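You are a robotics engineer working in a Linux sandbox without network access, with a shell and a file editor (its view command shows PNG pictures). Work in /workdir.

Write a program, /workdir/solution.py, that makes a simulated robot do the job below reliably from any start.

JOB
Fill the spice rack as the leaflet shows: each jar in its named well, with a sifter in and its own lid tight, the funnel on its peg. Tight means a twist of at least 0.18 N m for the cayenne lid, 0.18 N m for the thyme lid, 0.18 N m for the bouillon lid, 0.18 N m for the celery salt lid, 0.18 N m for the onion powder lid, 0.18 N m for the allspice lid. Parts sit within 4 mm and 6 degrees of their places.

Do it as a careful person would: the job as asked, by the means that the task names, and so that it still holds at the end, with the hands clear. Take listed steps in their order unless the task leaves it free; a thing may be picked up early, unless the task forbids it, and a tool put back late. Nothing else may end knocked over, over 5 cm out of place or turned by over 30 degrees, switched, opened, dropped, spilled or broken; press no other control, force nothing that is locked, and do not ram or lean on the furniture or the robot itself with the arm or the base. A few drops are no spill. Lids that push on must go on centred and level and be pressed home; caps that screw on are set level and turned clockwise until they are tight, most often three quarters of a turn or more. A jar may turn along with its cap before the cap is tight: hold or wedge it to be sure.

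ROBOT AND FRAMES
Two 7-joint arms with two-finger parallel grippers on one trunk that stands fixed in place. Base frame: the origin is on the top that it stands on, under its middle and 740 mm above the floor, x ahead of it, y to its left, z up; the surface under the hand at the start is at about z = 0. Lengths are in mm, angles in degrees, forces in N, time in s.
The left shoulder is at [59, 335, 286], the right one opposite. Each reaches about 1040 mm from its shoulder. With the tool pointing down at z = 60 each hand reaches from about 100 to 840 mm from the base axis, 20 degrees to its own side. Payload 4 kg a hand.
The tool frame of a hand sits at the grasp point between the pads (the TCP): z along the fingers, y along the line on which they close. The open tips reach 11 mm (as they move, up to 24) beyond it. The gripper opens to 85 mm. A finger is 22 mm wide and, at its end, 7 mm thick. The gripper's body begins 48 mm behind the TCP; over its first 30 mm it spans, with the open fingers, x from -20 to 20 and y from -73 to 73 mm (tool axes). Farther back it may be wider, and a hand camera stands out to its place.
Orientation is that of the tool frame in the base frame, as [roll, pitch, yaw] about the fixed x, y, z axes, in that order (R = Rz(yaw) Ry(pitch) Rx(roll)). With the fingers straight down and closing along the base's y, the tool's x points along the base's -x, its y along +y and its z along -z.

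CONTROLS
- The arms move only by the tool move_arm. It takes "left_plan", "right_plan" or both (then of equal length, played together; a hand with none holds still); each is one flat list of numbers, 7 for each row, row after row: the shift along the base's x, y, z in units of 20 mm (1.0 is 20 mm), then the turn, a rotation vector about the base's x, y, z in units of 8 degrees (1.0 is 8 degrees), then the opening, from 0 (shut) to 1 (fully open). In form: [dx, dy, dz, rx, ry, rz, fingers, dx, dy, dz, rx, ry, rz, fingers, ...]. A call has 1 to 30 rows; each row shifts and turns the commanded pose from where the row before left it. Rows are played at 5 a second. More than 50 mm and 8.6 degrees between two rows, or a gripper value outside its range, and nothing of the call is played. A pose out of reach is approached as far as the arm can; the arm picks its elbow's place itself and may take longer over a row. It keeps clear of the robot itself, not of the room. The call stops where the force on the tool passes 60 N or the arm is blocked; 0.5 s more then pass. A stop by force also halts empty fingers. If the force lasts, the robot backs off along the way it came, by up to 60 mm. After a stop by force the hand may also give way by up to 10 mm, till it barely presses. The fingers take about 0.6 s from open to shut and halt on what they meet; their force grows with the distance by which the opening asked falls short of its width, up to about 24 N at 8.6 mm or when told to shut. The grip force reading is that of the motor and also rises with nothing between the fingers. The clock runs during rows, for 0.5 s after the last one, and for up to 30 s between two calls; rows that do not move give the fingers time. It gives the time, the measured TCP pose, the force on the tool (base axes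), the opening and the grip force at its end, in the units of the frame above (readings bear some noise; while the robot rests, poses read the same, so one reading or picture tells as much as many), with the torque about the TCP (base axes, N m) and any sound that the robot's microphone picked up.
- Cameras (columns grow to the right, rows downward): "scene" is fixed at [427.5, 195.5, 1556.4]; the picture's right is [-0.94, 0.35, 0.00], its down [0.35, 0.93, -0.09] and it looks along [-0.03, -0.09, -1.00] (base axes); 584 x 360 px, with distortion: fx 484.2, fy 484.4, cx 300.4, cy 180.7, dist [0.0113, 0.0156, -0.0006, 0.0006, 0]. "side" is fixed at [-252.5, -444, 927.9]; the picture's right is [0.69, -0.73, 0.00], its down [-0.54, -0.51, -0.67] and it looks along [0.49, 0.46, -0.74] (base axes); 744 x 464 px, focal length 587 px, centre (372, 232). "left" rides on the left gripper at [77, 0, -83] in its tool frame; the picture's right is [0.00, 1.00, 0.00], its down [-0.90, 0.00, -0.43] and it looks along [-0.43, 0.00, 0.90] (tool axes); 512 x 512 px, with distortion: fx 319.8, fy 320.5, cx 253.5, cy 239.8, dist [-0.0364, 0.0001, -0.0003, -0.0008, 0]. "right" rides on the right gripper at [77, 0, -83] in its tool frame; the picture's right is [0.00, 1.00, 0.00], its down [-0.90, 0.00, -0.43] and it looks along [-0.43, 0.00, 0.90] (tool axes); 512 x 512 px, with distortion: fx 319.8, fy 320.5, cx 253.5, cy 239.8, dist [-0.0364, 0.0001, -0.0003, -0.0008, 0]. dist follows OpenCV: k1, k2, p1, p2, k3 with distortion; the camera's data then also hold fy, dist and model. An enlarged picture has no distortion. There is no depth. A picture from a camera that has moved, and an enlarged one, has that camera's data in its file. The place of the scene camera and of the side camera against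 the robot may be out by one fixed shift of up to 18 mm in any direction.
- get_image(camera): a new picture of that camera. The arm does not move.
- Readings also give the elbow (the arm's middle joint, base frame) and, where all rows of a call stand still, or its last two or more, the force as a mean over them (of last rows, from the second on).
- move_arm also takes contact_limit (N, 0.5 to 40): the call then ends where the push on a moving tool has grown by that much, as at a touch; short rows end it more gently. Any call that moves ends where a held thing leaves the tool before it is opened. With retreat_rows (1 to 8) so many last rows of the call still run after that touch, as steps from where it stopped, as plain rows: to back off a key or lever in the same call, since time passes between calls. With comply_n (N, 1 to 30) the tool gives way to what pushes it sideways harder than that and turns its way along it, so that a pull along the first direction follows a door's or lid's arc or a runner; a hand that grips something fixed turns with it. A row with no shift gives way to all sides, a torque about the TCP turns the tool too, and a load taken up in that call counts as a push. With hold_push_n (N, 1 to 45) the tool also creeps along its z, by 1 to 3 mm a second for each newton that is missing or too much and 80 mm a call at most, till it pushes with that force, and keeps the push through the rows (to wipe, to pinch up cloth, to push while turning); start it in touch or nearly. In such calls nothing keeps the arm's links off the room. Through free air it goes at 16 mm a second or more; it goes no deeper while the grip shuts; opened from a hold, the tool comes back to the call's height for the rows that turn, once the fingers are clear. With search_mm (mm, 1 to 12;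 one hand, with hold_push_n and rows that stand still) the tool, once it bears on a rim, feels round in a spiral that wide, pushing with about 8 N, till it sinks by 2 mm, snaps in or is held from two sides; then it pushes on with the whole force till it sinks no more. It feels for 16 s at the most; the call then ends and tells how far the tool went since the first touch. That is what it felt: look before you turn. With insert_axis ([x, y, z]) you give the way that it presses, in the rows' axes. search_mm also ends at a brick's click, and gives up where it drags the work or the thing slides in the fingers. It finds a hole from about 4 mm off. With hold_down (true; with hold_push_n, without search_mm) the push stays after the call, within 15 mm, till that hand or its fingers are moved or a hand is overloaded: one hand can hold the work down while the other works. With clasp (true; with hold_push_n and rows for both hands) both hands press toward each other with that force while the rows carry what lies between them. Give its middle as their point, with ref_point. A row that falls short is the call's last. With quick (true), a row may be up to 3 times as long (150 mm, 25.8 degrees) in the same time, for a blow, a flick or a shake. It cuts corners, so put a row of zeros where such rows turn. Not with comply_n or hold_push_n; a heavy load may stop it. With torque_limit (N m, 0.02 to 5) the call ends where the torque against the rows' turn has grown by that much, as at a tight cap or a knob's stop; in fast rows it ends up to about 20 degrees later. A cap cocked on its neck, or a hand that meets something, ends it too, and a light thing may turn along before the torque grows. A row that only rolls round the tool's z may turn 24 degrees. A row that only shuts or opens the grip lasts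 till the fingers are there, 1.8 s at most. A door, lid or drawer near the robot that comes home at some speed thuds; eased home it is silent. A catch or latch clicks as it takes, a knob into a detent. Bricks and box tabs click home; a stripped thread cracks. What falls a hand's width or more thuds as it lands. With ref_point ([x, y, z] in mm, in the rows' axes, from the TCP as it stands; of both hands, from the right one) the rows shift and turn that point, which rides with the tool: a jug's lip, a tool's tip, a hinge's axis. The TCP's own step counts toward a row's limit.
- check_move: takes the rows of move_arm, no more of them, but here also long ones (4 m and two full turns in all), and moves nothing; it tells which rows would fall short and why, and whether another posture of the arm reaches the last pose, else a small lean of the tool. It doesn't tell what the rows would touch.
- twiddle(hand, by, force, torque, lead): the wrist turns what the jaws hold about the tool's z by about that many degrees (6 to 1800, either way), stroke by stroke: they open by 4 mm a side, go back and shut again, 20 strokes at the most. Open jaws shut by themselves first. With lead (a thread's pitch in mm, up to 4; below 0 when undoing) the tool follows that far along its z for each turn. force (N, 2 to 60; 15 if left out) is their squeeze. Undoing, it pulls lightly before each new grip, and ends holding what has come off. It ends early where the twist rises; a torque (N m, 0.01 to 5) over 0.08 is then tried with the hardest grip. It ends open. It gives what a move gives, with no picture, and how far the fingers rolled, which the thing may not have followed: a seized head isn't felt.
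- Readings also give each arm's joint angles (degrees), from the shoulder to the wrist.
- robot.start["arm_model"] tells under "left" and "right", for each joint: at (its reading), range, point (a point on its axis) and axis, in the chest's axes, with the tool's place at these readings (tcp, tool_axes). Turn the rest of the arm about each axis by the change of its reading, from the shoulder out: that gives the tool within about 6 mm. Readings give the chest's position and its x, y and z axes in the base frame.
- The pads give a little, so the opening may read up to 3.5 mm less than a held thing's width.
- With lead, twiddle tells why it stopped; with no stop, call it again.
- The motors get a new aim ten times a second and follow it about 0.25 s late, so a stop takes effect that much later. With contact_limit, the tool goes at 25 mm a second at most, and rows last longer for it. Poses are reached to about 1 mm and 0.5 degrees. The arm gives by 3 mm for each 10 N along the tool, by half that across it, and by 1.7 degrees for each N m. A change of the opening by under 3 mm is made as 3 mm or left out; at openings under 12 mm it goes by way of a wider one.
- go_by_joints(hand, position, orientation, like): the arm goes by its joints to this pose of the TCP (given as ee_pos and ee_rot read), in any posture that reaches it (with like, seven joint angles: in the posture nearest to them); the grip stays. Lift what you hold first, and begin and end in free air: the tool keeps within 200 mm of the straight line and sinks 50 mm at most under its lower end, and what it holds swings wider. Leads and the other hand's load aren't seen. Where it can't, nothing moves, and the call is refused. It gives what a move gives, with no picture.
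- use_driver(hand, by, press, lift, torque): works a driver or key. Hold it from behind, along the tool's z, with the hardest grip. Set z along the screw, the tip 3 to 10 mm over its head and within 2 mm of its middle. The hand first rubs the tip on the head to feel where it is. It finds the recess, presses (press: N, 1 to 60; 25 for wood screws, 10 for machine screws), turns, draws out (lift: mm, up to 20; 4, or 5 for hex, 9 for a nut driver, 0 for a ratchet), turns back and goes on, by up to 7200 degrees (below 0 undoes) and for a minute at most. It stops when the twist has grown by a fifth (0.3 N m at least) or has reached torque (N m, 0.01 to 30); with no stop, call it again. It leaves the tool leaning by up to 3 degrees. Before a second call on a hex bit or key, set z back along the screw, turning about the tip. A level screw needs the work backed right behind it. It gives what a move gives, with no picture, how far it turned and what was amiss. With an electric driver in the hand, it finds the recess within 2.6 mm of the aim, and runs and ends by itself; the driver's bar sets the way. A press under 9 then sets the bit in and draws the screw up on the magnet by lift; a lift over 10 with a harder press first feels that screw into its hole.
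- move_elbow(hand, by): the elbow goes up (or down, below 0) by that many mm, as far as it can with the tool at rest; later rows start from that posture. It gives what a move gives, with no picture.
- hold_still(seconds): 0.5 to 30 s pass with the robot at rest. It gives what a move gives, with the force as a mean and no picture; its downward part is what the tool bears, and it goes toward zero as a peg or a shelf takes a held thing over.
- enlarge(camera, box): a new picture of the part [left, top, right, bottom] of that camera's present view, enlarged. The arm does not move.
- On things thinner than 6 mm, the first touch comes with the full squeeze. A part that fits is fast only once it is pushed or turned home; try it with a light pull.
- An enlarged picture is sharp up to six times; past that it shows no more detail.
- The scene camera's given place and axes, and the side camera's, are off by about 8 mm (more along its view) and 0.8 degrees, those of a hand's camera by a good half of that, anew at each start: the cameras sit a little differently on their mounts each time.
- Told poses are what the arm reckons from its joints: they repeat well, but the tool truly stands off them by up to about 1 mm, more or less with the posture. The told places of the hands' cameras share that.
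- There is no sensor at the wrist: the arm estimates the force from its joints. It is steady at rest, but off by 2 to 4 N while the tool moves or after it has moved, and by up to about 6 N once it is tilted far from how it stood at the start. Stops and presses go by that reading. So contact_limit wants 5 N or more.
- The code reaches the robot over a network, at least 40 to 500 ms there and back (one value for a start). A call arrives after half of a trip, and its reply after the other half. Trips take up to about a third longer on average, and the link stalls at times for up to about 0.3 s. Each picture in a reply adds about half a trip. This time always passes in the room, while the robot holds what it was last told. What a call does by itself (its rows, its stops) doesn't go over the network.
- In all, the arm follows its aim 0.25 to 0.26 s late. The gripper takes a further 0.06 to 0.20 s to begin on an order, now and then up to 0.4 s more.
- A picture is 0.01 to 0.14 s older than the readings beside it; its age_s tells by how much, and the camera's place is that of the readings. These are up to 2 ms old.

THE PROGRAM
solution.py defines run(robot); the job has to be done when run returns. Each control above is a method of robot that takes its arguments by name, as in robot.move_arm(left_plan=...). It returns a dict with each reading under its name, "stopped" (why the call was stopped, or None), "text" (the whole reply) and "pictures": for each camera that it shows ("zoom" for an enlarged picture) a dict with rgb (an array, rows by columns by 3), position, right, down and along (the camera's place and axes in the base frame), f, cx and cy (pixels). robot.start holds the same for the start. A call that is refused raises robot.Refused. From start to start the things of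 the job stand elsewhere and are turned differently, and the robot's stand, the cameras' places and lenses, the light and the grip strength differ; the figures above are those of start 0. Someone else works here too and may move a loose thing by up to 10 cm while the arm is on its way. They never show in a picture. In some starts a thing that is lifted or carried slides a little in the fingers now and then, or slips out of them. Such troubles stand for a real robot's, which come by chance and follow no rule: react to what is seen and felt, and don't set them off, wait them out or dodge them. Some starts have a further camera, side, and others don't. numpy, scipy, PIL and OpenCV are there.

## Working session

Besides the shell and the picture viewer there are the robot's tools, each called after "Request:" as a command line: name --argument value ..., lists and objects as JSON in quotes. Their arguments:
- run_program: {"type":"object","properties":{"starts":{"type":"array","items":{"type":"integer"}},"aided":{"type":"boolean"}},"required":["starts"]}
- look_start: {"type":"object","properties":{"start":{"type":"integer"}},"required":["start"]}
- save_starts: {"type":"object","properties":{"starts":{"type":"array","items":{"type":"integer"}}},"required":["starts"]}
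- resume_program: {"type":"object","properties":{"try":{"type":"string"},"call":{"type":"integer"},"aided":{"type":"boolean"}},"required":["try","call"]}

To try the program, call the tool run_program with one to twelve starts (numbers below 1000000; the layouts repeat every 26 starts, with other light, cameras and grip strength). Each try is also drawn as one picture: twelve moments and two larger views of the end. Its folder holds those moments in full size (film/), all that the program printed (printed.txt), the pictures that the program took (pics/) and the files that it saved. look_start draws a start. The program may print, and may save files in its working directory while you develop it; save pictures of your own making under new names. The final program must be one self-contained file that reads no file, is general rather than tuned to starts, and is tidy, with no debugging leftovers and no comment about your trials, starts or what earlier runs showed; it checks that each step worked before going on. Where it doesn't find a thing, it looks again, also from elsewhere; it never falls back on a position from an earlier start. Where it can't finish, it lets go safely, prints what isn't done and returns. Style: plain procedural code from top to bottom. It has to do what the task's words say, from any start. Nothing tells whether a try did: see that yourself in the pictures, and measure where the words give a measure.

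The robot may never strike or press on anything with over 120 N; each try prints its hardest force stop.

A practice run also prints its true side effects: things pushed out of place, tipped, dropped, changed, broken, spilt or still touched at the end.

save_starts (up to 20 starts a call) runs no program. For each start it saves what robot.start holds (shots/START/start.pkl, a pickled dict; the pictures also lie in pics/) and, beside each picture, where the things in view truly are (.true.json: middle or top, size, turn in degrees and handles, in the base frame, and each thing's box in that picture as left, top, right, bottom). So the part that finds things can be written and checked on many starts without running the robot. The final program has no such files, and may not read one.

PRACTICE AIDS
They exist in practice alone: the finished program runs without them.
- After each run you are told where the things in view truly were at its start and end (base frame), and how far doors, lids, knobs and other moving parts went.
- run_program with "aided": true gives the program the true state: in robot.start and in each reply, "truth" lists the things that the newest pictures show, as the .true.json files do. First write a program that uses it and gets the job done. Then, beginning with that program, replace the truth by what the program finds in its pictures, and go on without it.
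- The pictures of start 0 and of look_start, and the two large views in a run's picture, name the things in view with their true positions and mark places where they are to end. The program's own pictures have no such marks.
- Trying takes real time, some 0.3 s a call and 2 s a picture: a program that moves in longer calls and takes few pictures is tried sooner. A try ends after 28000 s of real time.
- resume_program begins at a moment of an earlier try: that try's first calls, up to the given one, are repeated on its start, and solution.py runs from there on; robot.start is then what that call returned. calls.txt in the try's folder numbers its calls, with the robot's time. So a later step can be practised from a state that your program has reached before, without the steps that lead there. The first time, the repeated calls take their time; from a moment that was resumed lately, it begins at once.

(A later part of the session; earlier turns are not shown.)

```bash
cd /workdir; cat src/5_task.py; cat dev/fliptest.py dev/rec.py dev/ed.py dev/t4.py dev/pv.py
```

```text
# ---------------------------------------------------------------------------------------------
# Picking up and setting down. A grip is the held thing's foot in the tool frame and the lean at
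# which the tool holds it upright.
# ---------------------------------------------------------------------------------------------

def grasp_stance(thing, azimuth, lean):
    """Where the tool takes a thing; deeper on one that has fallen over, but clear of what it lies on."""
    kind, pose = thing["kind"], thing["pose"]
    height, _, width = GRIPS[kind]
    tips = np.array([*posed(np.array([0, 0, height]), pose), azimuth, lean])
    if pose[4]:
        tips = backed(tips, -7)
        tips[2] = max(tips[2], lowest(kind, pose) + 1.5 + 11 * abs(np.sin(np.radians(lean))))
    return backed(tips, tip_reach(width))


def grip_on(tool_pose, pose):
    position, axes = tool_pose
    foot, top = (posed(np.array([[0, 0, 0], [0, 0, 1]]), pose) - position) @ axes
    return foot, np.degrees(np.arctan2((top - foot)[0], -(top - foot)[2]))


def held_pose(thing):
    (position, axes), stance = tool(thing["hand"]), stance_of(thing["hand"])
    return np.array([*position + axes @ thing["grip"][0], 0, wrap(thing["grip"][1] - stance[4]), stance[3]])


def holding_stance(grip, foot, azimuth, pitch=0):
    """The stance in which a thing held by this grip has its foot at that point, upright or with that pitch."""
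    lean = np.clip(wrap(grip[1] - pitch), LEANS[0], LEANS[-1])
    return np.array([*foot[:3] - heading(azimuth, lean) @ grip[0], azimuth, lean])


def landing(grip):
    """The pitch nearest to upright in which the hand can lay down what it holds by this grip."""
    return next(pitch for pitch in (0, 90, -90, 180) if LEANS[0] - 12 < wrap(grip[1] - pitch) < LEANS[-1] + 12)


def holds(hand, kind):
    return -8 < reading(hand, "grip_width") - GRIPS[kind][2] < 4


def ranked(hand, stances, opening, solids, rises):
    """The stances that the hand can come down to along its own axis, each with a cost, best first."""
    stances = [s for s in stances if all(in_reach(hand, backed(s, rise)) for rise in rises)]
    if not stances:
        return []
    points, parked = hand_points(opening), shoulder(other_hand(hand))
    solids = solids + [rod(parked, parked + [0, 0, 480], 90)]
    rooms = np.min([clearance([backed(s, rise) for s in stances], points, solids) for rise in rises], 0)
    spans = [np.linalg.norm(wrist_from_shoulder(hand, backed(s, rises[-1]))) for s in stances]
    costs = [40 / min(room, 20) + abs(wrist_turn(hand, s)) / 60 + abs(s[4]) / 10 + max(span - 670, 290 - span, 0) / 10
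             if room > 2 else np.inf for s, room, span in zip(stances, rooms, spans)]
    return [(costs[i], stances[i]) for i in np.argsort(costs) if costs[i] < np.inf]


def grasps(hand, thing, leans):
    """The hand's ways to take a thing, each with a cost; best are those that let it be stood upright."""
    pose = thing["pose"]
    step = 180 if pose[4] % 180 else 90 if thing["kind"] == "jar" else 15
    stances = [grasp_stance(thing, azimuth, lean) for lean in leans for azimuth in pose[5] + np.arange(0, 360, step)]
    stances = [s for s in stances if not any(h == hand and abs(wrap(s[3:] - failed[3:])).max() < 8 for h, failed in thing["failed"])]
    options = ranked(hand, stances, GRIPS[thing["kind"]][1], obstacles(thing), (0, 25, 60, FIRST_LOOK))
    return sorted(((cost + abs(landing(grip_on(tool_at(s), pose))) / 3, s) for cost, s in options), key=lambda option: option[0])


def locate(view, thing):
    """A thing's pose from close by, or None if it isn't at its place."""
    kind, spice = thing["kind"], thing["spice"]
    pose, score = recognise(view, kind, spice, thing["pose"], thing["pose"][5] + np.arange(-15, 16, 3))
    if kind == "jar":
        finer, fit = measure(view, kind, spice, pose, (2, 2, 0, 0, 0, 4), 2.5)
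        pose = finer if fit > 0.6 else pose
    if kind == "lid":
        score = measure(view, kind, spice, pose, (2, 2, 0, 0, 0, 0), 1)[1]
    note("locate", kind, spice, pose[[0, 1, 5]], (pose - thing["pose"])[[0, 1, 5]], score)
    return pose if score > (0.4 if kind == "funnel" else 0.6) else None


def pick_up(hand, thing, stance):
    """Take a thing from the table, looking twice on the way down; tells whether the hand has it."""
    kind = thing["kind"]
    world["opening"][hand] = GRIPS[kind][1]
    if not travel(hand, backed(stance, FIRST_LOOK)):
        thing["failed"].append((hand, stance))
        return False
    for rise in (LAST_LOOK, 0):
        view, expected = snapshot(hand), thing["pose"]
        if rise:
            take_note([view])
        pose = locate(view, thing) if any(other is thing for other in world["things"]) else None
        twist = wrap(pose[5] - expected[5], 90) if pose is not None and kind == "jar" else 0
        if pose is None or np.hypot(*(pose - expected)[:2]) > 8 or abs(twist) > 16:
            slide(hand, backed(stance, FIRST_LOOK))
            if pose is None:
                lose(hand, thing)
            else:
                thing["pose"] = pose
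            return False
        thing["pose"] = pose
        stance = grasp_stance(thing, stance[3] + twist, stance[4])
        if slide(hand, backed(stance, rise), 15, contact_limit=7):
            break
    else:
        set_fingers(hand, 0)
        if holds(hand, kind):
            offset, lean = grip_on(tool(hand), thing["pose"])
            thing.update(hand=hand, grip=(offset * [1, 0, 1], lean))
            slide(hand, raised(stance, 20), 10)
            return True
        set_fingers(hand, GRIPS[kind][1])
    note("grasp failed", kind, stance_of(hand) - stance, reading(hand, "grip_width"))
    thing["failed"].append((hand, stance))
    slide(hand, backed(stance, FIRST_LOOK))
    return False


def still_holds(hand, thing):
    """Whether the thing is still in the hand; if it has slipped out, look for it."""
    if holds(hand, thing["kind"]):
        return True
    note("slipped", thing["kind"], stance_of(hand), reading(hand, "grip_width"))
    thing["pose"], thing["hand"] = held_pose(thing), None
    world["things"] = without(world["things"], thing)
    look_for([thing], hand, thing["pose"])
    return False


def let_go(hand, thing, rise):
    thing["pose"], thing["hand"], thing["failed"] = held_pose(thing), None, []
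    set_fingers(hand, GRIPS[thing["kind"]][2] + 12)
    slide(hand, backed(stance_of(hand), rise), 25)


def free_spots():
    """Bare places on the table among the things that stood there, each with the room round it."""
    ground = np.array(world["ground"])
    hull = cv2.convexHull(np.float32([*ground, world["rack"][:2]]))
    spots = grid(*(np.arange(low, high, 30) for low, high in zip(ground.min(0), ground.max(0))), [0])
    spots = np.array([s for s in spots if cv2.pointPolygonTest(hull, tuple(s[:2]), True) > 15
                      and np.hypot(*(ground - s[:2]).T).min() < 110] + [[*place, 0] for place in ground])
    rooms = np.min([distances(spots + [0, 0, z], solid) for solid in obstacles() for z in (10, 90)], 0)
    return [(spot, room) for spot, room in zip(spots, rooms) if room > 35]


def set_down(hand, thing, takers):
    """Lay the held thing on a bare spot, as upright as may be and where one of the takers gets it well."""
    def rough_cost(spot, room):
        reaches = {h: np.hypot(*(spot - shoulder(h))[:2]) for h in HANDS}
        return (np.linalg.norm(spot - tool(hand)[0]) / 60 - min(room, 90) / 5 + max(reaches[hand] - 620, 0) / 5
                + 50 * (not any(280 < reaches[taker] < 650 for taker in takers)))

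    kind, pitch = thing["kind"], landing(thing["grip"])
    solids, options = obstacles(), []
    for spot, room in sorted(free_spots(), key=lambda free: rough_cost(*free))[:24]:
        stances = [holding_stance(thing["grip"], resting(kind, spot, pitch, azimuth), azimuth, pitch) for azimuth in range(0, 360, 30)]
        for cost, stance in ranked(hand, stances, GRIPS[kind][1], solids, (0, 25, 60, FIRST_LOOK))[:2]:
            there = dict(thing, pose=resting(kind, spot, pitch, stance[3]), failed=[])
            next_cost = min([c for taker in takers for c, _ in grasps(taker, there, LEANS[::2] if pitch else [0])[:1]] + [70])
            options.append((rough_cost(spot, room) + cost + next_cost, stance))
    for _, stance in sorted(options, key=lambda option: option[0]):
        park(other_hand(hand), [stance])
        if travel(hand, raised(stance, 20)) or not holds(hand, kind):
            break
    if still_holds(hand, thing):
        slide(hand, raised(stance_of(hand), -lowest(kind, held_pose(thing)) - 10), 3, contact_limit=6)
        let_go(hand, thing, FIRST_LOOK)
        thing["pose"] = resting(kind, middle_of(kind, thing["pose"]), pitch, thing["pose"][5])


# ---------------------------------------------------------------------------------------------
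# Fitting the parts into the rack
# ---------------------------------------------------------------------------------------------

def seat_pose(kind, spice):
    """Where a part's foot rests in the rack; for a lid, where it meets the thread."""
    foot = PEG if kind == "funnel" else np.add(SPICES[spice][2], (0, 0, FITS[kind][0] - WELL_DEPTH))
    return np.array([*placed(foot, world["rack"]), 0, 0, world["rack"][2]])


def placings(hand, kind, spice):
    """Azimuths at which the hand can fit a part, each with a cost, best first."""
    part = {"kind": kind, "pose": seat_pose(kind, spice)}
    turns = {"lid": (90 + STROKE / 2, 270 + STROKE / 2), "funnel": (0, 90, 180, 270)}.get(kind, (90, 270))
    stances = [grasp_stance(part, part["pose"][5] + turned, 0) for turned in turns]
    if kind == "lid":
        stances = [s for s in stances if wrist_turn(hand, s) - STROKE > -160]
    return [(cost, stance[3]) for cost, stance in ranked(hand, stances, GRIPS[kind][2] + 10, fixtures(), (0, sum(FITS[kind][1:3])))]


def move_rack(place):
    """Take the rack, and all that is in it, to be at this place."""
    for thing in world["things"]:
        if thing["seat"]:
            inside = (thing["pose"][:3] - [*world["rack"][:2], 0]) @ spin(world["rack"][2])
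            thing["pose"] = np.array([*placed(inside, place), 0, 0, place[2]])
    world["rack"] = place


def rack_pose(view, place, doubt):
    filled = [thing for thing in world["things"] if thing["seat"]]
    empty = [spice for spice in SPICES if not any(thing["seat"] == ("jar", spice) for thing in filled)]
    shape = np.vstack([rack_outline(empty), peg_outline()])
    return fit_outline(hiding(view, filled), shape, standing(place), (doubt, doubt, 1, 0, 0, doubt / 3), doubt)


def find_rack_again(hand):
    for view in views_round(hand, world["rack"], (300,) * 4):
        score, place = find_rack(view)
        if score > 0.4:
            move_rack(place)
            pose, fit = rack_pose(view, place, 5)
            if fit > 0.45:
                move_rack(pose[[0, 1, 5]])
                return


def take_aim(hand, thing, spice):
    """Measure the held part and its seat in one picture; gives the seat's pose, or None if it isn't seen."""
    view, kind = snapshot(hand), thing["kind"]
    pose, fit = measure(view, kind, thing["spice"], held_pose(thing), (4, 4, 1, 0, 3, 0), 3)
    before = thing["grip"]
    if fit > 0.5:
        thing["grip"] = grip_on(tool(hand), pose)
    note("held", kind, thing["grip"][0] - before[0], thing["grip"][1] - before[1], fit)
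    thing["pose"], seat = held_pose(thing), seat_pose(kind, spice)
    view = hiding(view, [thing])
    if kind in ("jar", "funnel"):
        pose, fit = rack_pose(view, world["rack"], 3)
        if fit > 0.45:
            move_rack(pose[[0, 1, 5]])
        found = seat_pose(kind, spice) + [0, 0, pose[2], 0, 0, 0]
    else:
        below = "jar" if kind == "sifter" else "sifter"
        start = seat_pose(below, spice)
        nearer = [t for t in world["things"] if t["seat"] and np.hypot(*(t["pose"][:2] - view["place"][:2]))
                  < np.hypot(*(start[:2] - view["place"][:2])) - 10]
        pose, fit = measure(hiding(view, nearer), below, spice, start, (3, 3, 1, 0, 0, 1), 3)
        found = seat + [*(pose - start)[:3], 0, 0, 0]
    note("seat", kind, spice, found - seat, fit)
    return found if fit > 0.45 else None


def press(hand, force):
    call("move_arm", **{hand + "_plan": [0.0] * 7 * 6}, hold_push_n=force)


def insert(hand, thing, seat, azimuth, nudges):
    """Ease the part down into its seat, a little to one side and another if it lands on the rim."""
    _, entry, _, force = FITS[thing["kind"]]
    gap = entry + 4
    for nudge in nudges:
        stance = holding_stance(thing["grip"], seat[:3] + nudge, azimuth)
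        slide(hand, raised(stance, gap + 4), 20)
        play(hand, [raised(stance, z) for z in np.arange(gap + 1, -6, -3)], contact_limit=8)
        touch = held_pose(thing)[2] - seat[2]
        if touch < entry - 2.5 and holds(hand, thing["kind"]):
            press(hand, force)
        gap = held_pose(thing)[2] - seat[2]
        note("insert", thing["kind"], nudge[:2], "touch", touch, "gap", gap, stance_of(hand) - stance, reading(hand, "ft_force"))
        if not holds(hand, thing["kind"]):
            return False
        if gap < 2.7:
            return True
    return False


def tighten(hand, lid):
    """Screw the seated lid home; tells whether the twist rose to the torque."""
    lid["pose"], stance = held_pose(lid), stance_of(hand)
    lid["pose"][:2] -= tool(hand)[1][:2, 1] * lid["grip"][0][1]
    set_fingers(hand, GRIPS["lid"][2] + 9)
    slide(hand, grasp_stance(lid, stance[3], 0))
    for _ in range(3):
        reply = call("twiddle", hand=hand, by=720, force=20, torque=TORQUE, lead=THREAD_LEAD)
        note("twiddle", reply.get("fingers rolled"), reply["stopped"], stance_of(hand) - stance)
        world["opening"][hand] = float(reading(hand, "grip_width"))
        if "rose to the torque" in (reply["stopped"] or ""):
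            return True
    return False


def put_in(hand, thing, spice):
    """Fit the held part into the rack and check it; tells whether it is in."""
    kind = thing["kind"]
    _, entry, hover, _ = FITS[kind]
    for nudges in NUDGES:
        for _, azimuth in placings(hand, kind, spice):
            arrived = travel(hand, raised(holding_stance(thing["grip"], seat_pose(kind, spice), azimuth), entry + hover))
            if not still_holds(hand, thing):
                return False
            if arrived:
                break
        else:
            return False
        seat = take_aim(hand, thing, spice)
        if seat is None:
            find_rack_again(hand)
            continue
        azimuth += wrap(seat[5] + 90 - azimuth, 90) * (kind == "jar")
        if insert(hand, thing, seat, azimuth, nudges):
            break
        slide(hand, raised(stance_of(hand), hover), 20)
    else:
        return False
    tight = kind != "lid" or tighten(hand, thing)
    if kind == "lid":
        seat[2] -= THREAD_DEPTH
        slide(hand, raised(stance_of(hand), 60), 25)
    else:
        let_go(hand, thing, 60)
    thing.update(hand=None, seat=(kind, spice), pose=seat)
    pose, fit = measure(snapshot(hand), kind, thing["spice"], seat, (2, 2, 3, 0, 0, 1), 3)
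    note("check", kind, spice, pose - seat, fit)
    return tight and fit > 0.5 and np.hypot(*(pose - seat)[:2]) < 3.5 and abs(pose - seat)[2] < 5


# ---------------------------------------------------------------------------------------------
# The job
# ---------------------------------------------------------------------------------------------

def best_grasp(things, takers):
    """Best is a hand that can also fit the part; else it is brought within such a hand's reach first."""
    for hands, leans in ((takers, [0]), (HANDS, [0]), (HANDS, [-15, -25, -35, -45, 15, 30])):
        options = [(cost + takers.get(hand, 0) + 2 * (hand != world["hand"]), thing, hand, stance)
                   for thing in things for hand in hands for cost, stance in grasps(hand, thing, leans)[:1]]
        if options:
            return min(options, key=lambda option: option[0])[1:]
    return None


def fit_part(kind, spice):
    """Find a part, take it and fit it; tells whether that worked."""
    sort = sort_for(kind, spice)
    for _ in range(6):
        if not any(is_like(thing, sort) for thing in filter(is_loose, world["things"])):
            look_for([sort], world["hand"])
        things = [thing for thing in filter(is_loose, world["things"]) if is_like(thing, sort)]
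        takers = {hand: cost for hand in HANDS for cost, _ in placings(hand, kind, spice)[:1]}
        choice = best_grasp(things, takers) if takers else None
        if choice is None:
            return False
        thing, hand, stance = choice
        note("take", kind, spice, hand, stance)
        world["hand"] = hand
        park(other_hand(hand), [stance])
        if not pick_up(hand, thing, stance) or not still_holds(hand, thing):
            continue
        if hand in takers and stance[4] == 0 and put_in(hand, thing, spice):
            return True
        if thing["seat"]:
            return False
        if thing["hand"]:
            set_down(hand, thing, takers)
    return False


def run(robot):
    world.update(robot=robot, readings=dict(robot.start), opening=dict.fromkeys(HANDS, FULL_OPENING), hand=HANDS[0],
                 wood={}, mount={hand: np.zeros(6) for hand in HANDS}, calibrated=False,
                 rack=None, leaflet=None, things=[], misses=[], ground=[])
    if not get_bearings():
        print("Nothing is done: the rack was not found.")
        return
    steps = ([("jar", spice) for spice in SPICES] + [("sifter", spice) for spice in SPICES]
             + [("lid", spice) for spice in LID_ORDER] + [("funnel", None)])
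    look_for([sort_for(*step) for step in steps], world["hand"])
    undone = []
    for kind, spice in steps:
        if any(spice == other for _, other in undone) or not fit_part(kind, spice):
            undone.append((kind, spice))
    for hand in (world["hand"], other_hand(world["hand"])):
        park(hand)
    if undone:
        print("Not done:", ", ".join(f"{spice} {kind}" if spice else kind for kind, spice in undone))
    else:
        print("The rack is filled.")

def truth_of(thing):
    c = middle_of(thing['kind'], thing['pose'])
    T = [t for t in world['readings'].get('truth', []) if t['name'].endswith(thing['kind']) and (thing['spice'] or '') in t['name']]
    return min(T, key=lambda t: np.linalg.norm(c - t['centre'])) if T else None

_locate = locate
def locate(view, thing):
    if not thing['pose'][4]: return _locate(view, thing)
    t = truth_of(thing)
    note('tilted', thing['kind'], middle_of(thing['kind'], thing['pose']), thing['pose'][4:], t and (t['centre'], t['tilt']))
    return centred(thing['kind'], np.array(t['centre']), *thing['pose'][4:]) if t else thing['pose']
_take_note = take_note
def take_note(views):
    if len(views) > 1: _take_note(views)
_landing = landing
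def landing(grip):
    return next(p for p in world['want'] if LEANS[0] - 12 < wrap(grip[1] - p) < LEANS[-1] + 12)

def show(hand, thing):
    c = middle_of(thing['kind'], thing['pose'])
    for v in views_round(hand, c, (300,) * 4): pass
    t = truth_of(thing); note('SHOWN', thing['kind'], thing['spice'], c, thing['pose'][4:], t and (t['centre'], t['tilt'], t['yaw']))
    dump()

def _run(robot):
    world.update(robot=robot, readings=dict(robot.start), opening=dict.fromkeys(HANDS, FULL_OPENING), hand=HANDS[0],
                 wood={}, mount={hand: np.zeros(6) for hand in HANDS}, calibrated=False, want=(0, 90, -90, 180),
                 rack=None, leaflet=None, things=[], misses=[], ground=[])
    get_bearings()
    lid = ('thyme', 'cayenne')[int(world['rack'][0]) % 2]
    for kind, spice, wants in (('sifter', None, (90, 180, 90, 0)), ('lid', lid, (90, 180, 90, 0)), ('jar', 'thyme', (90, 0)), ('jar', 'cayenne', ('drop',)), ('funnel', None, ('drop',))):
        things = [t for t in world['things'] if (t['kind'], t['spice']) == (kind, spice)]
        for want in wants:
            world['want'] = {90: (90, -90, 0, 180), 180: (180, 90, -90, 0), 0: (0, 90, -90, 180), 'drop': (0, 90, -90, 180)}[want]
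            options = [(c - abs(landing(g)) / 3 + 50 * (abs(landing(g)) != want), t, h, s) for t in things for h in HANDS for c, s in grasps(h, t, LEANS) for g in [grip_on(tool_at(s), t['pose'])]]
            if not options: note('NO GRASP'); break
            _, thing, hand, stance = min(options, key=lambda o: o[0]); things = [thing]
            note('take', kind, want, hand, stance)
            park(other_hand(hand), [stance])
            if not pick_up(hand, thing, stance) or not still_holds(hand, thing): break
            note('width', reading(hand, 'grip_width'), thing['grip'])
            if want == 'drop':
                spot = max(free_spots(), key=lambda f: f[1] - 100 * (not 300 < np.hypot(*(f[0] - shoulder(hand))[:2]) < 600))[0]
                travel(hand, np.array([*spot[:2], 210, bearing(spot - shoulder(hand)), 25])); let_go(hand, thing, 20)
            else:
                set_down(hand, thing, HANDS); note('put', stance_of(hand), reading(hand, 'joint angles'))
            show(hand, thing)


import pickle, time, traceback
np.set_printoptions(precision=1, suppress=True, linewidth=200)
REC=[]; LOG=open('log.txt','w')
def note(*a):
    s=f"{world['readings']['t']:7.1f} "+' '.join(f'{x:.2f}' if isinstance(x,(float,np.floating)) else str(x) for x in a)
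    LOG.write(s+'\n'); LOG.flush()
    if a[0] in ('slipped','grasp failed','STOP','FAILED','lose'): print(s[:150])
_snapshot=snapshot
def snapshot(hand):
    v=_snapshot(hand)
    REC.append(dict(hand=hand,tool=tool(hand),opening=float(reading(hand,'grip_width')),t=world['readings']['t'],joints=reading(hand,'joint angles'),tag=traceback.extract_stack()[-2].name,
                    things=[dict(t) for t in world['things']],rack=world.get('rack')))
    note('pic',len(REC)-1,hand,REC[-1]['tag'])
    return v
def dump():
    pickle.dump(dict(rec=REC,**{k:world.get(k) for k in ('wood','mount','rack','leaflet','things')}),open('rec.pkl','wb'))
_call=call
def call(control,**k):
    r=_call(control,**k); s=r.get('stopped')
    if s and 'changed by as much' not in s and control!='twiddle': note('STOP',control,[stance_of(h) for h in HANDS if h+'_plan' in k or k.get('hand')==h],s[:200])
    if control=='go_by_joints': note('elbow',k['hand'],reading(k['hand'],'joint angles'))
    for l in r.get('text','').splitlines():
        if 'sound' in l or 'heard' in l or 'microphone' in l: note('sound',l)
    return r
_travel=travel
def travel(hand,goal):
    ok=_travel(hand,goal)
    if not ok: note('NO TRAVEL',hand,np.array(goal),'at',stance_of(hand),reading(hand,'joint angles'))
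    return ok
_lose=lose
def lose(hand,thing):
    note('lose',thing['kind'],thing['spice'],thing['pose'][:2]); _lose(hand,thing)
_fit_part=fit_part
def fit_part(kind,spice):
    ok=_fit_part(kind,spice); note('done' if ok else 'FAILED',kind,spice); dump(); return ok
_get=get_bearings
def get_bearings():
    ok=_get(); note('bearings',world['rack'],world['leaflet'],len(world['things']),world['mount']); dump()
    for t in world['things']: note('   ',t['kind'],t['spice'],t['pose'][[0,1,5]])
    return ok
_run=run
def run(robot):
    try: _run(robot)
    except Exception: print(traceback.format_exc()[-900:]); dump()
    print('t',world['readings']['t'])
def sub(f,a,b,n=1):
    f='/workdir/src/'+{'M':'1_model.py','V':'2_vision.py','O':'3_motion.py','L':'4_look.py','T':'5_task.py'}[f] if len(f)==1 else f
    s=open(f).read(); assert s.count(a)>=1,(f,a); assert n==0 or s.count(a)==1,('many',f,a); open(f,'w').write(s.replace(a,b))
def redef(f,name,text):
    """replace a top-level function"""
    import re
    f='/workdir/src/'+{'M':'1_model.py','V':'2_vision.py','O':'3_motion.py','L':'4_look.py','T':'5_task.py'}[f]
    s=open(f).read(); m=re.search(r'^def '+name+r'\(.*?(?=\n\n\n|\n*\Z)',s,re.S|re.M); assert m,name
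    open(f,'w').write(s[:m.start()]+text.strip('\n')+s[m.end():] if text else s[:m.start()]+s[m.end():].lstrip('\n'))
from runs import *
from mont import mont
S=module([1,2,3,4,5]);np.set_printoptions(precision=2,suppress=True,linewidth=200)
from sol_mod import *
ims=[]
def show(v,shape,pose,label,crop=True,size=500):
    c=project(v,posed(shape[:,0],pose));m=(c.max(0)+c.min(0))/2;k=max(np.ptp(c,axis=0).max()*.62,50)
    if not crop: m=np.array([256,256.]);k=256
    sc=size/(2*k)
    M=np.array([[sc,0,size/2-sc*m[0]],[0,sc,size/2-sc*m[1]]])
    im=cv2.warpAffine(np.clip(v['rgb']*(0.55+0.45*v['open'][...,None]),0,255).astype(np.uint8)[:,:,::-1].copy(),M,(size,size),flags=cv2.INTER_CUBIC)
    e=find_edges(v,shape,pose,1.5); ok=(e[2]>.04)&(abs(edge_misses(v,shape,pose,e))<1.2)
    for p,o in zip((c-m)*sc+size/2,ok): cv2.circle(im,tuple(int(round(x*8)) for x in p),12,(255,255,0) if o else (255,0,255),-1,cv2.LINE_AA,3)
    cv2.putText(im,label,(3,14),0,.5,(255,0,0),1);ims.append(im)
RUNS={}
def at(run,t):
    R=RUNS[run]=RUNS.get(run) or load_run(S,run); i=int(np.argmin([abs(r['t']-t) for r in R['rec']])); r=R['rec'][i]
    world.update(things=[dict(t) for t in r['things']],rack=r['rack'],leaflet=R['leaflet'],readings={r['hand']+'_ee_pos':r['tool'][0],r['hand']+'_ee_rot':Rotation.from_matrix(r['tool'][1]).as_euler('xyz',degrees=True),r['hand']+'_grip_width':r['opening']})
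    th=held(r['hand'])
    if th: th['pose']=held_pose(th)
    return R['view'](i),th,r
def shape_of(v,kind,pose,spice=None):
    c=camera_from(v,pose)
    return {'jar':lambda:jar_outline(c,ANY),'lid':lambda:lid_outline(c,SPICES[spice or 'thyme'][0]),'sifter':lambda:np.vstack([holes_outline(),sifter_outline(c)]),'funnel':funnel_outline}[kind]()
def done(cols=3,w=500): mont(ims,'/workdir/v/a.png',cols,w)
# pv.py run cols width i j k ... : montage of recorded pictures (i or run:i, optional @x,y,z,half for a crop round a point)
from runs import *
from mont import mont
S=module([1,2,3]); from sol_mod import *
runs={}; ims=[]; labels=[]
for a in sys.argv[4:]:
    a,_,crop=a.partition('@'); name=sys.argv[1]
    if ':' in a: name,a=a.split(':')
    R=runs.setdefault(name,None) or load_run(S,name); runs[name]=R; r=R['rec'][int(a)]
    im=cv2.imread(r['file'])
    if crop:
        c=[float(x) for x in crop.split(',')]; v=R['view'](int(a)); m=project(v,c[:3]); k=c[3]*v['focal'][0]/np.linalg.norm(v['place']-c[:3]); sc=256/k
        im=cv2.warpAffine(im,np.array([[sc,0,256-sc*m[0]],[0,sc,256-sc*m[1]]]),(512,512),flags=cv2.INTER_CUBIC)
    ims.append(im); labels.append(f"{name[-2:]}:{a} {r['tag']} {r['t']:.0f}")
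mont(ims,'/workdir/v/a.png',int(sys.argv[2]),int(sys.argv[3]),labels)
```

```bash
cd /workdir; python3 dev/build.py dev/rec.py dev/fliptest.py 2>&1 | tail -3; cat dev/build.py; tail -5 solution.py; cat dev/runs.py; ls runs | tail -12; df -h /workdir | tail -1; free -m | head -2
```

```text
    parts=[int(c) for c in sys.argv[2]] if len(sys.argv)>2 else None
           ~~~^^^
ValueError: invalid literal for int() with base 10: 'd'
import sys; sys.path.insert(0,'/workdir/dev')
from lib import build
if len(sys.argv)>1:
    parts=[int(c) for c in sys.argv[2]] if len(sys.argv)>2 else None
    s=build(parts)+'\n\n'+open(sys.argv[1]).read()
else: s=build()
compile(s,'solution.py','exec'); open('/workdir/solution.py','w').write(s); print(len(s.splitlines()),'lines')
                spot = max(free_spots(), key=lambda f: f[1] - 100 * (not 300 < np.hypot(*(f[0] - shoulder(hand))[:2]) < 600))[0]
                travel(hand, np.array([*spot[:2], 210, bearing(spot - shoulder(hand)), 25])); let_go(hand, thing, 20)
            else:
                set_down(hand, thing, HANDS); note('put', stance_of(hand), reading(hand, 'joint angles'))
            show(hand, thing)
from lib import *
import os
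def load_run(S,name,mounted=True):
    d=f'/workdir/runs/{name}'; R=pickle.load(open(d+'/rec.pkl','rb'))
    files=[f for f in sorted(glob.glob(d+'/pics/*.png'),key=lambda f:int(os.path.basename(f).split('_')[0])) if not os.path.basename(f).startswith('000') and f.endswith(('left.png','right.png'))]
    assert len(files)==len(R['rec']),(len(files),len(R['rec']))
    for r,f in zip(R['rec'],files): r['file']=f
    R['view']=lambda i:S.make_view(load(R['rec'][i]['file']),R['wood'][R['rec'][i]['hand']],R['mount'][R['rec'][i]['hand']]*mounted,R['rec'][i]['tool'],R['rec'][i]['opening'])
    return R
021_start5
021_start7
021_start8
021_start9
022_start0
022_start12
022_start26
022_start27
022_start28
022_start29
022_start30
022_start31
/dev/vda        252G  3.0G   79G   4% /
               total        used        free      shared  buff/cache   available
Mem:            3984         382        3566          13         265        3602
```

```bash
cd /workdir; cat dev/rec.py dev/fliptest.py > /tmp/x.py; python3 dev/build.py /tmp/x.py; grep -n "^def run\|^def _run\|^_run" solution.py
```

```text
1648 lines
1532:def run(robot):
1596:_run=run
1597:def run(robot):
1626:def _run(robot):
```

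Request:
run_program --starts '[10,11,16,27]' --aided true

```text
start 10: the program ran to its end; ended at 617 s after 285 calls; force stops 0; side effects: table caddy leaflet was pushed out of place; picture: runs/023_start10/film.png
truly, at the start (base frame, mm): spice rack middle [411.0, 52.0, 31.0], turned -82.0 degrees; cayenne jar middle [363.0, 437.0, 41.0], turned -119.0 degrees; jar sifter middle [448.0, 406.0, 8.0], turned 42.0 degrees; thyme jar middle [264.0, 153.0, 41.0], turned 115.0 degrees; jar sifter middle [254.0, 301.0, 8.0], turned 62.0 degrees; bouillon jar middle [372.0, 344.0, 41.0], turned 138.0 degrees; jar sifter middle [175.0, 378.0, 8.0], turned -66.0 degrees; celery salt jar middle [446.0, 535.0, 41.0], turned -101.0 degrees; jar sifter middle [622.0, -283.0, 8.0], turned -175.0 degrees; onion powder jar middle [425.0, 266.0, 41.0], turned 27.0 degrees; jar sifter middle [267.0, -250.0, 8.0], turned 88.0 degrees; allspice jar middle [121.0, 159.0, 41.0], turned -11.0 degrees; jar sifter middle [404.0, -357.0, 8.0], turned -97.0 degrees; spice funnel middle [265.0, -89.0, 25.0], turned -75.0 degrees; cayenne lid middle [99.0, -12.0, 11.0], turned -98.0 degrees; thyme lid middle [281.0, -392.0, 11.0], turned 46.0 degrees
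truly, at the end (base frame, mm): spice rack middle [411.0, 52.0, 31.0], turned -82.0 degrees; cayenne jar middle [265.0, -53.0, 22.0], turned 119.0 degrees; jar sifter middle [448.0, 406.0, 8.0], turned 42.0 degrees; thyme jar middle [118.0, 85.0, 22.0], turned 78.0 degrees; jar sifter middle [254.0, 301.0, 8.0], turned 62.0 degrees; bouillon jar middle [372.0, 344.0, 41.0], turned 138.0 degrees; jar sifter middle [175.0, 378.0, 8.0], turned -66.0 degrees; celery salt jar middle [446.0, 535.0, 41.0], turned -101.0 degrees; jar sifter middle [622.0, -283.0, 8.0], turned -175.0 degrees; onion powder jar middle [425.0, 266.0, 41.0], turned 27.0 degrees; jar sifter middle [267.0, -250.0, 8.0], turned 88.0 degrees; allspice jar middle [120.0, 159.0, 41.0], turned -12.0 degrees; jar sifter middle [439.0, -307.0, 8.0], turned -22.0 degrees; spice funnel middle [327.0, -165.0, 25.0], turned -83.0 degrees; cayenne lid middle [249.0, -183.0, 11.0], turned -115.0 degrees; thyme lid middle [281.0, -392.0, 11.0], turned 46.0 degrees
  394.6 STOP move_arm [array([309.3, 144.1, 219.7, -65.3, -24.5])] stopped in row 6 (left hand): the held thing left the tool; the commanded pose is n
  394.6 slipped jar [309.3 144.1 219.7 -65.3 -24.5] 0.0
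  457.8 lose jar thyme [307.7 147.5]
  564.1 lose funnel None [264.3 -89.4]
t 616.5

start 11: the program ran to its end; ended at 636 s after 290 calls; force stops 0; side effects: none; picture: runs/023_start11/film.png
truly, at the start (base frame, mm): spice rack middle [413.0, -143.0, 31.0], turned -85.0 degrees; cayenne jar middle [118.0, -28.0, 41.0], turned 95.0 degrees; jar sifter middle [506.0, 153.0, 8.0], turned -70.0 degrees; thyme jar middle [186.0, 106.0, 41.0], turned -128.0 degrees; jar sifter middle [416.0, 234.0, 8.0], turned -59.0 degrees; bouillon jar middle [437.0, 135.0, 41.0], turned -102.0 degrees; jar sifter middle [266.0, -168.0, 8.0], turned -78.0 degrees; celery salt jar middle [308.0, 230.0, 41.0], turned 9.0 degrees; jar sifter middle [225.0, -583.0, 8.0], turned 31.0 degrees; onion powder jar middle [343.0, 149.0, 41.0], turned -180.0 degrees; jar sifter middle [83.0, -455.0, 8.0], turned -147.0 degrees; allspice jar middle [334.0, 80.0, 41.0], turned 32.0 degrees; jar sifter middle [401.0, -420.0, 8.0], turned -45.0 degrees; spice funnel middle [349.0, -341.0, 25.0], turned -102.0 degrees; cayenne lid middle [259.0, -412.0, 11.0], turned -28.0 degrees; thyme lid middle [403.0, -607.0, 11.0], turned -6.0 degrees
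truly, at the end (base frame, mm): spice rack middle [413.0, -143.0, 31.0], turned -85.0 degrees; cayenne jar middle [510.0, -494.0, 22.0], turned -104.0 degrees; jar sifter middle [506.0, 153.0, 8.0], turned -70.0 degrees; thyme jar middle [202.0, 85.0, 41.0], turned -150.0 degrees; jar sifter middle [416.0, 234.0, 8.0], turned -59.0 degrees; bouillon jar middle [437.0, 135.0, 41.0], turned -102.0 degrees; jar sifter middle [266.0, -168.0, 8.0], turned -78.0 degrees; celery salt jar middle [308.0, 230.0, 41.0], turned 9.0 degrees; jar sifter middle [225.0, -583.0, 8.0], turned 31.0 degrees; onion powder jar middle [343.0, 149.0, 41.0], turned -180.0 degrees; jar sifter middle [162.0, -106.0, 8.0], turned 39.0 degrees; allspice jar middle [334.0, 80.0, 41.0], turned 32.0 degrees; jar sifter middle [401.0, -420.0, 8.0], turned -45.0 degrees; spice funnel middle [154.0, 13.0, 16.0], turned 16.0 degrees; cayenne lid middle [323.0, -545.0, 11.0], turned -62.0 degrees; thyme lid middle [403.0, -607.0, 11.0], turned -6.0 degrees
t 636.2

start 16: the program ran to its end; ended at 538 s after 243 calls; force stops 0; side effects: none; picture: runs/023_start16/film.png
truly, at the start (base frame, mm): spice rack middle [394.0, 82.0, 31.0], turned -105.0 degrees; cayenne jar middle [419.0, 455.0, 41.0], turned -128.0 degrees; jar sifter middle [124.0, 88.0, 8.0], turned 141.0 degrees; thyme jar middle [210.0, 242.0, 41.0], turned -21.0 degrees; jar sifter middle [393.0, 340.0, 8.0], turned -30.0 degrees; bouillon jar middle [279.0, 353.0, 41.0], turned -55.0 degrees; jar sifter middle [216.0, 36.0, 8.0], turned -62.0 degrees; celery salt jar middle [508.0, 297.0, 41.0], turned 47.0 degrees; jar sifter middle [182.0, -191.0, 8.0], turned -172.0 degrees; onion powder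 jar middle [243.0, 464.0, 41.0], turned 96.0 degrees; jar sifter middle [211.0, -56.0, 8.0], turned -49.0 degrees; allspice jar middle [557.0, 419.0, 41.0], turned 16.0 degrees; jar sifter middle [333.0, -435.0, 8.0], turned -171.0 degrees; spice funnel middle [333.0, -162.0, 25.0], turned 146.0 degrees; cayenne lid middle [555.0, -275.0, 11.0], turned -72.0 degrees; thyme lid middle [453.0, -152.0, 11.0], turned -135.0 degrees
truly, at the end (base frame, mm): spice rack middle [394.0, 82.0, 31.0], turned -105.0 degrees; cayenne jar middle [422.0, 570.0, 22.0], turned 169.0 degrees; jar sifter middle [124.0, 88.0, 8.0], turned 141.0 degrees; thyme jar middle [263.0, 251.0, 41.0], turned -22.0 degrees; jar sifter middle [393.0, 340.0, 8.0], turned -30.0 degrees; bouillon jar middle [279.0, 353.0, 41.0], turned -55.0 degrees; jar sifter middle [216.0, 36.0, 8.0], turned -62.0 degrees; celery salt jar middle [508.0, 297.0, 41.0], turned 47.0 degrees; jar sifter middle [182.0, -191.0, 8.0], turned -172.0 degrees; onion powder jar middle [243.0, 464.0, 41.0], turned 96.0 degrees; jar sifter middle [170.0, -43.0, 8.0], turned -6.0 degrees; allspice jar middle [557.0, 419.0, 41.0], turned 16.0 degrees; jar sifter middle [333.0, -435.0, 8.0], turned -171.0 degrees; spice funnel middle [320.0, -193.0, 16.0], turned -103.0 degrees; cayenne lid middle [555.0, -275.0, 11.0], turned -72.0 degrees; thyme lid middle [454.0, -152.0, 11.0], turned 143.0 degrees
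t 537.9

start 27: the program ran to its end; ended at 381 s after 172 calls; force stops 0; side effects: none; picture: runs/023_start27/film.png
truly, at the start (base frame, mm): spice rack middle [380.0, 99.0, 31.0], turned -89.0 degrees; cayenne jar middle [185.0, 301.0, 41.0], turned 57.0 degrees; jar sifter middle [359.0, 554.0, 8.0], turned -95.0 degrees; thyme jar middle [611.0, 372.0, 41.0], turned 39.0 degrees; jar sifter middle [498.0, 199.0, 8.0], turned -3.0 degrees; bouillon jar middle [330.0, 381.0, 41.0], turned -120.0 degrees; jar sifter middle [105.0, 458.0, 8.0], turned -51.0 degrees; celery salt jar middle [215.0, 405.0, 41.0], turned -25.0 degrees; jar sifter middle [399.0, -269.0, 8.0], turned 7.0 degrees; onion powder jar middle [447.0, 352.0, 41.0], turned 89.0 degrees; jar sifter middle [158.0, 153.0, 8.0], turned 23.0 degrees; allspice jar middle [248.0, 198.0, 41.0], turned 174.0 degrees; jar sifter middle [195.0, -224.0, 8.0], turned -18.0 degrees; spice funnel middle [237.0, 57.0, 25.0], turned 36.0 degrees; cayenne lid middle [545.0, -357.0, 11.0], turned 113.0 degrees; thyme lid middle [419.0, -94.0, 11.0], turned 98.0 degrees
truly, at the end (base frame, mm): spice rack middle [380.0, 99.0, 31.0], turned -89.0 degrees; cayenne jar middle [134.0, -240.0, 22.0], turned 14.0 degrees; jar sifter middle [359.0, 554.0, 8.0], turned -95.0 degrees; thyme jar middle [555.0, 393.0, 41.0], turned 0.0 degrees; jar sifter middle [498.0, 199.0, 8.0], turned -3.0 degrees; bouillon jar middle [341.0, 463.0, 41.0], turned -125.0 degrees; jar sifter middle [439.0, 436.0, 8.0], turned -143.0 degrees; celery salt jar middle [215.0, 405.0, 41.0], turned -25.0 degrees; jar sifter middle [399.0, -269.0, 8.0], turned 7.0 degrees; onion powder jar middle [447.0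, 352.0, 41.0], turned 89.0 degrees; jar sifter middle [158.0, 153.0, 8.0], turned 23.0 degrees; allspice jar middle [248.0, 198.0, 41.0], turned 174.0 degrees; jar sifter middle [9.0, -79.0, 8.0], turned -7.0 degrees; spice funnel middle [248.0, -12.0, 25.0], turned 38.0 degrees; cayenne lid middle [545.0, -357.0, 11.0], turned 113.0 degrees; thyme lid middle [419.0, -94.0, 11.0], turned 98.0 degrees
  203.4 grasp failed lid [  24.3  -39.8   81.7 -361.6    2.7] 61.9
t 381.1
```

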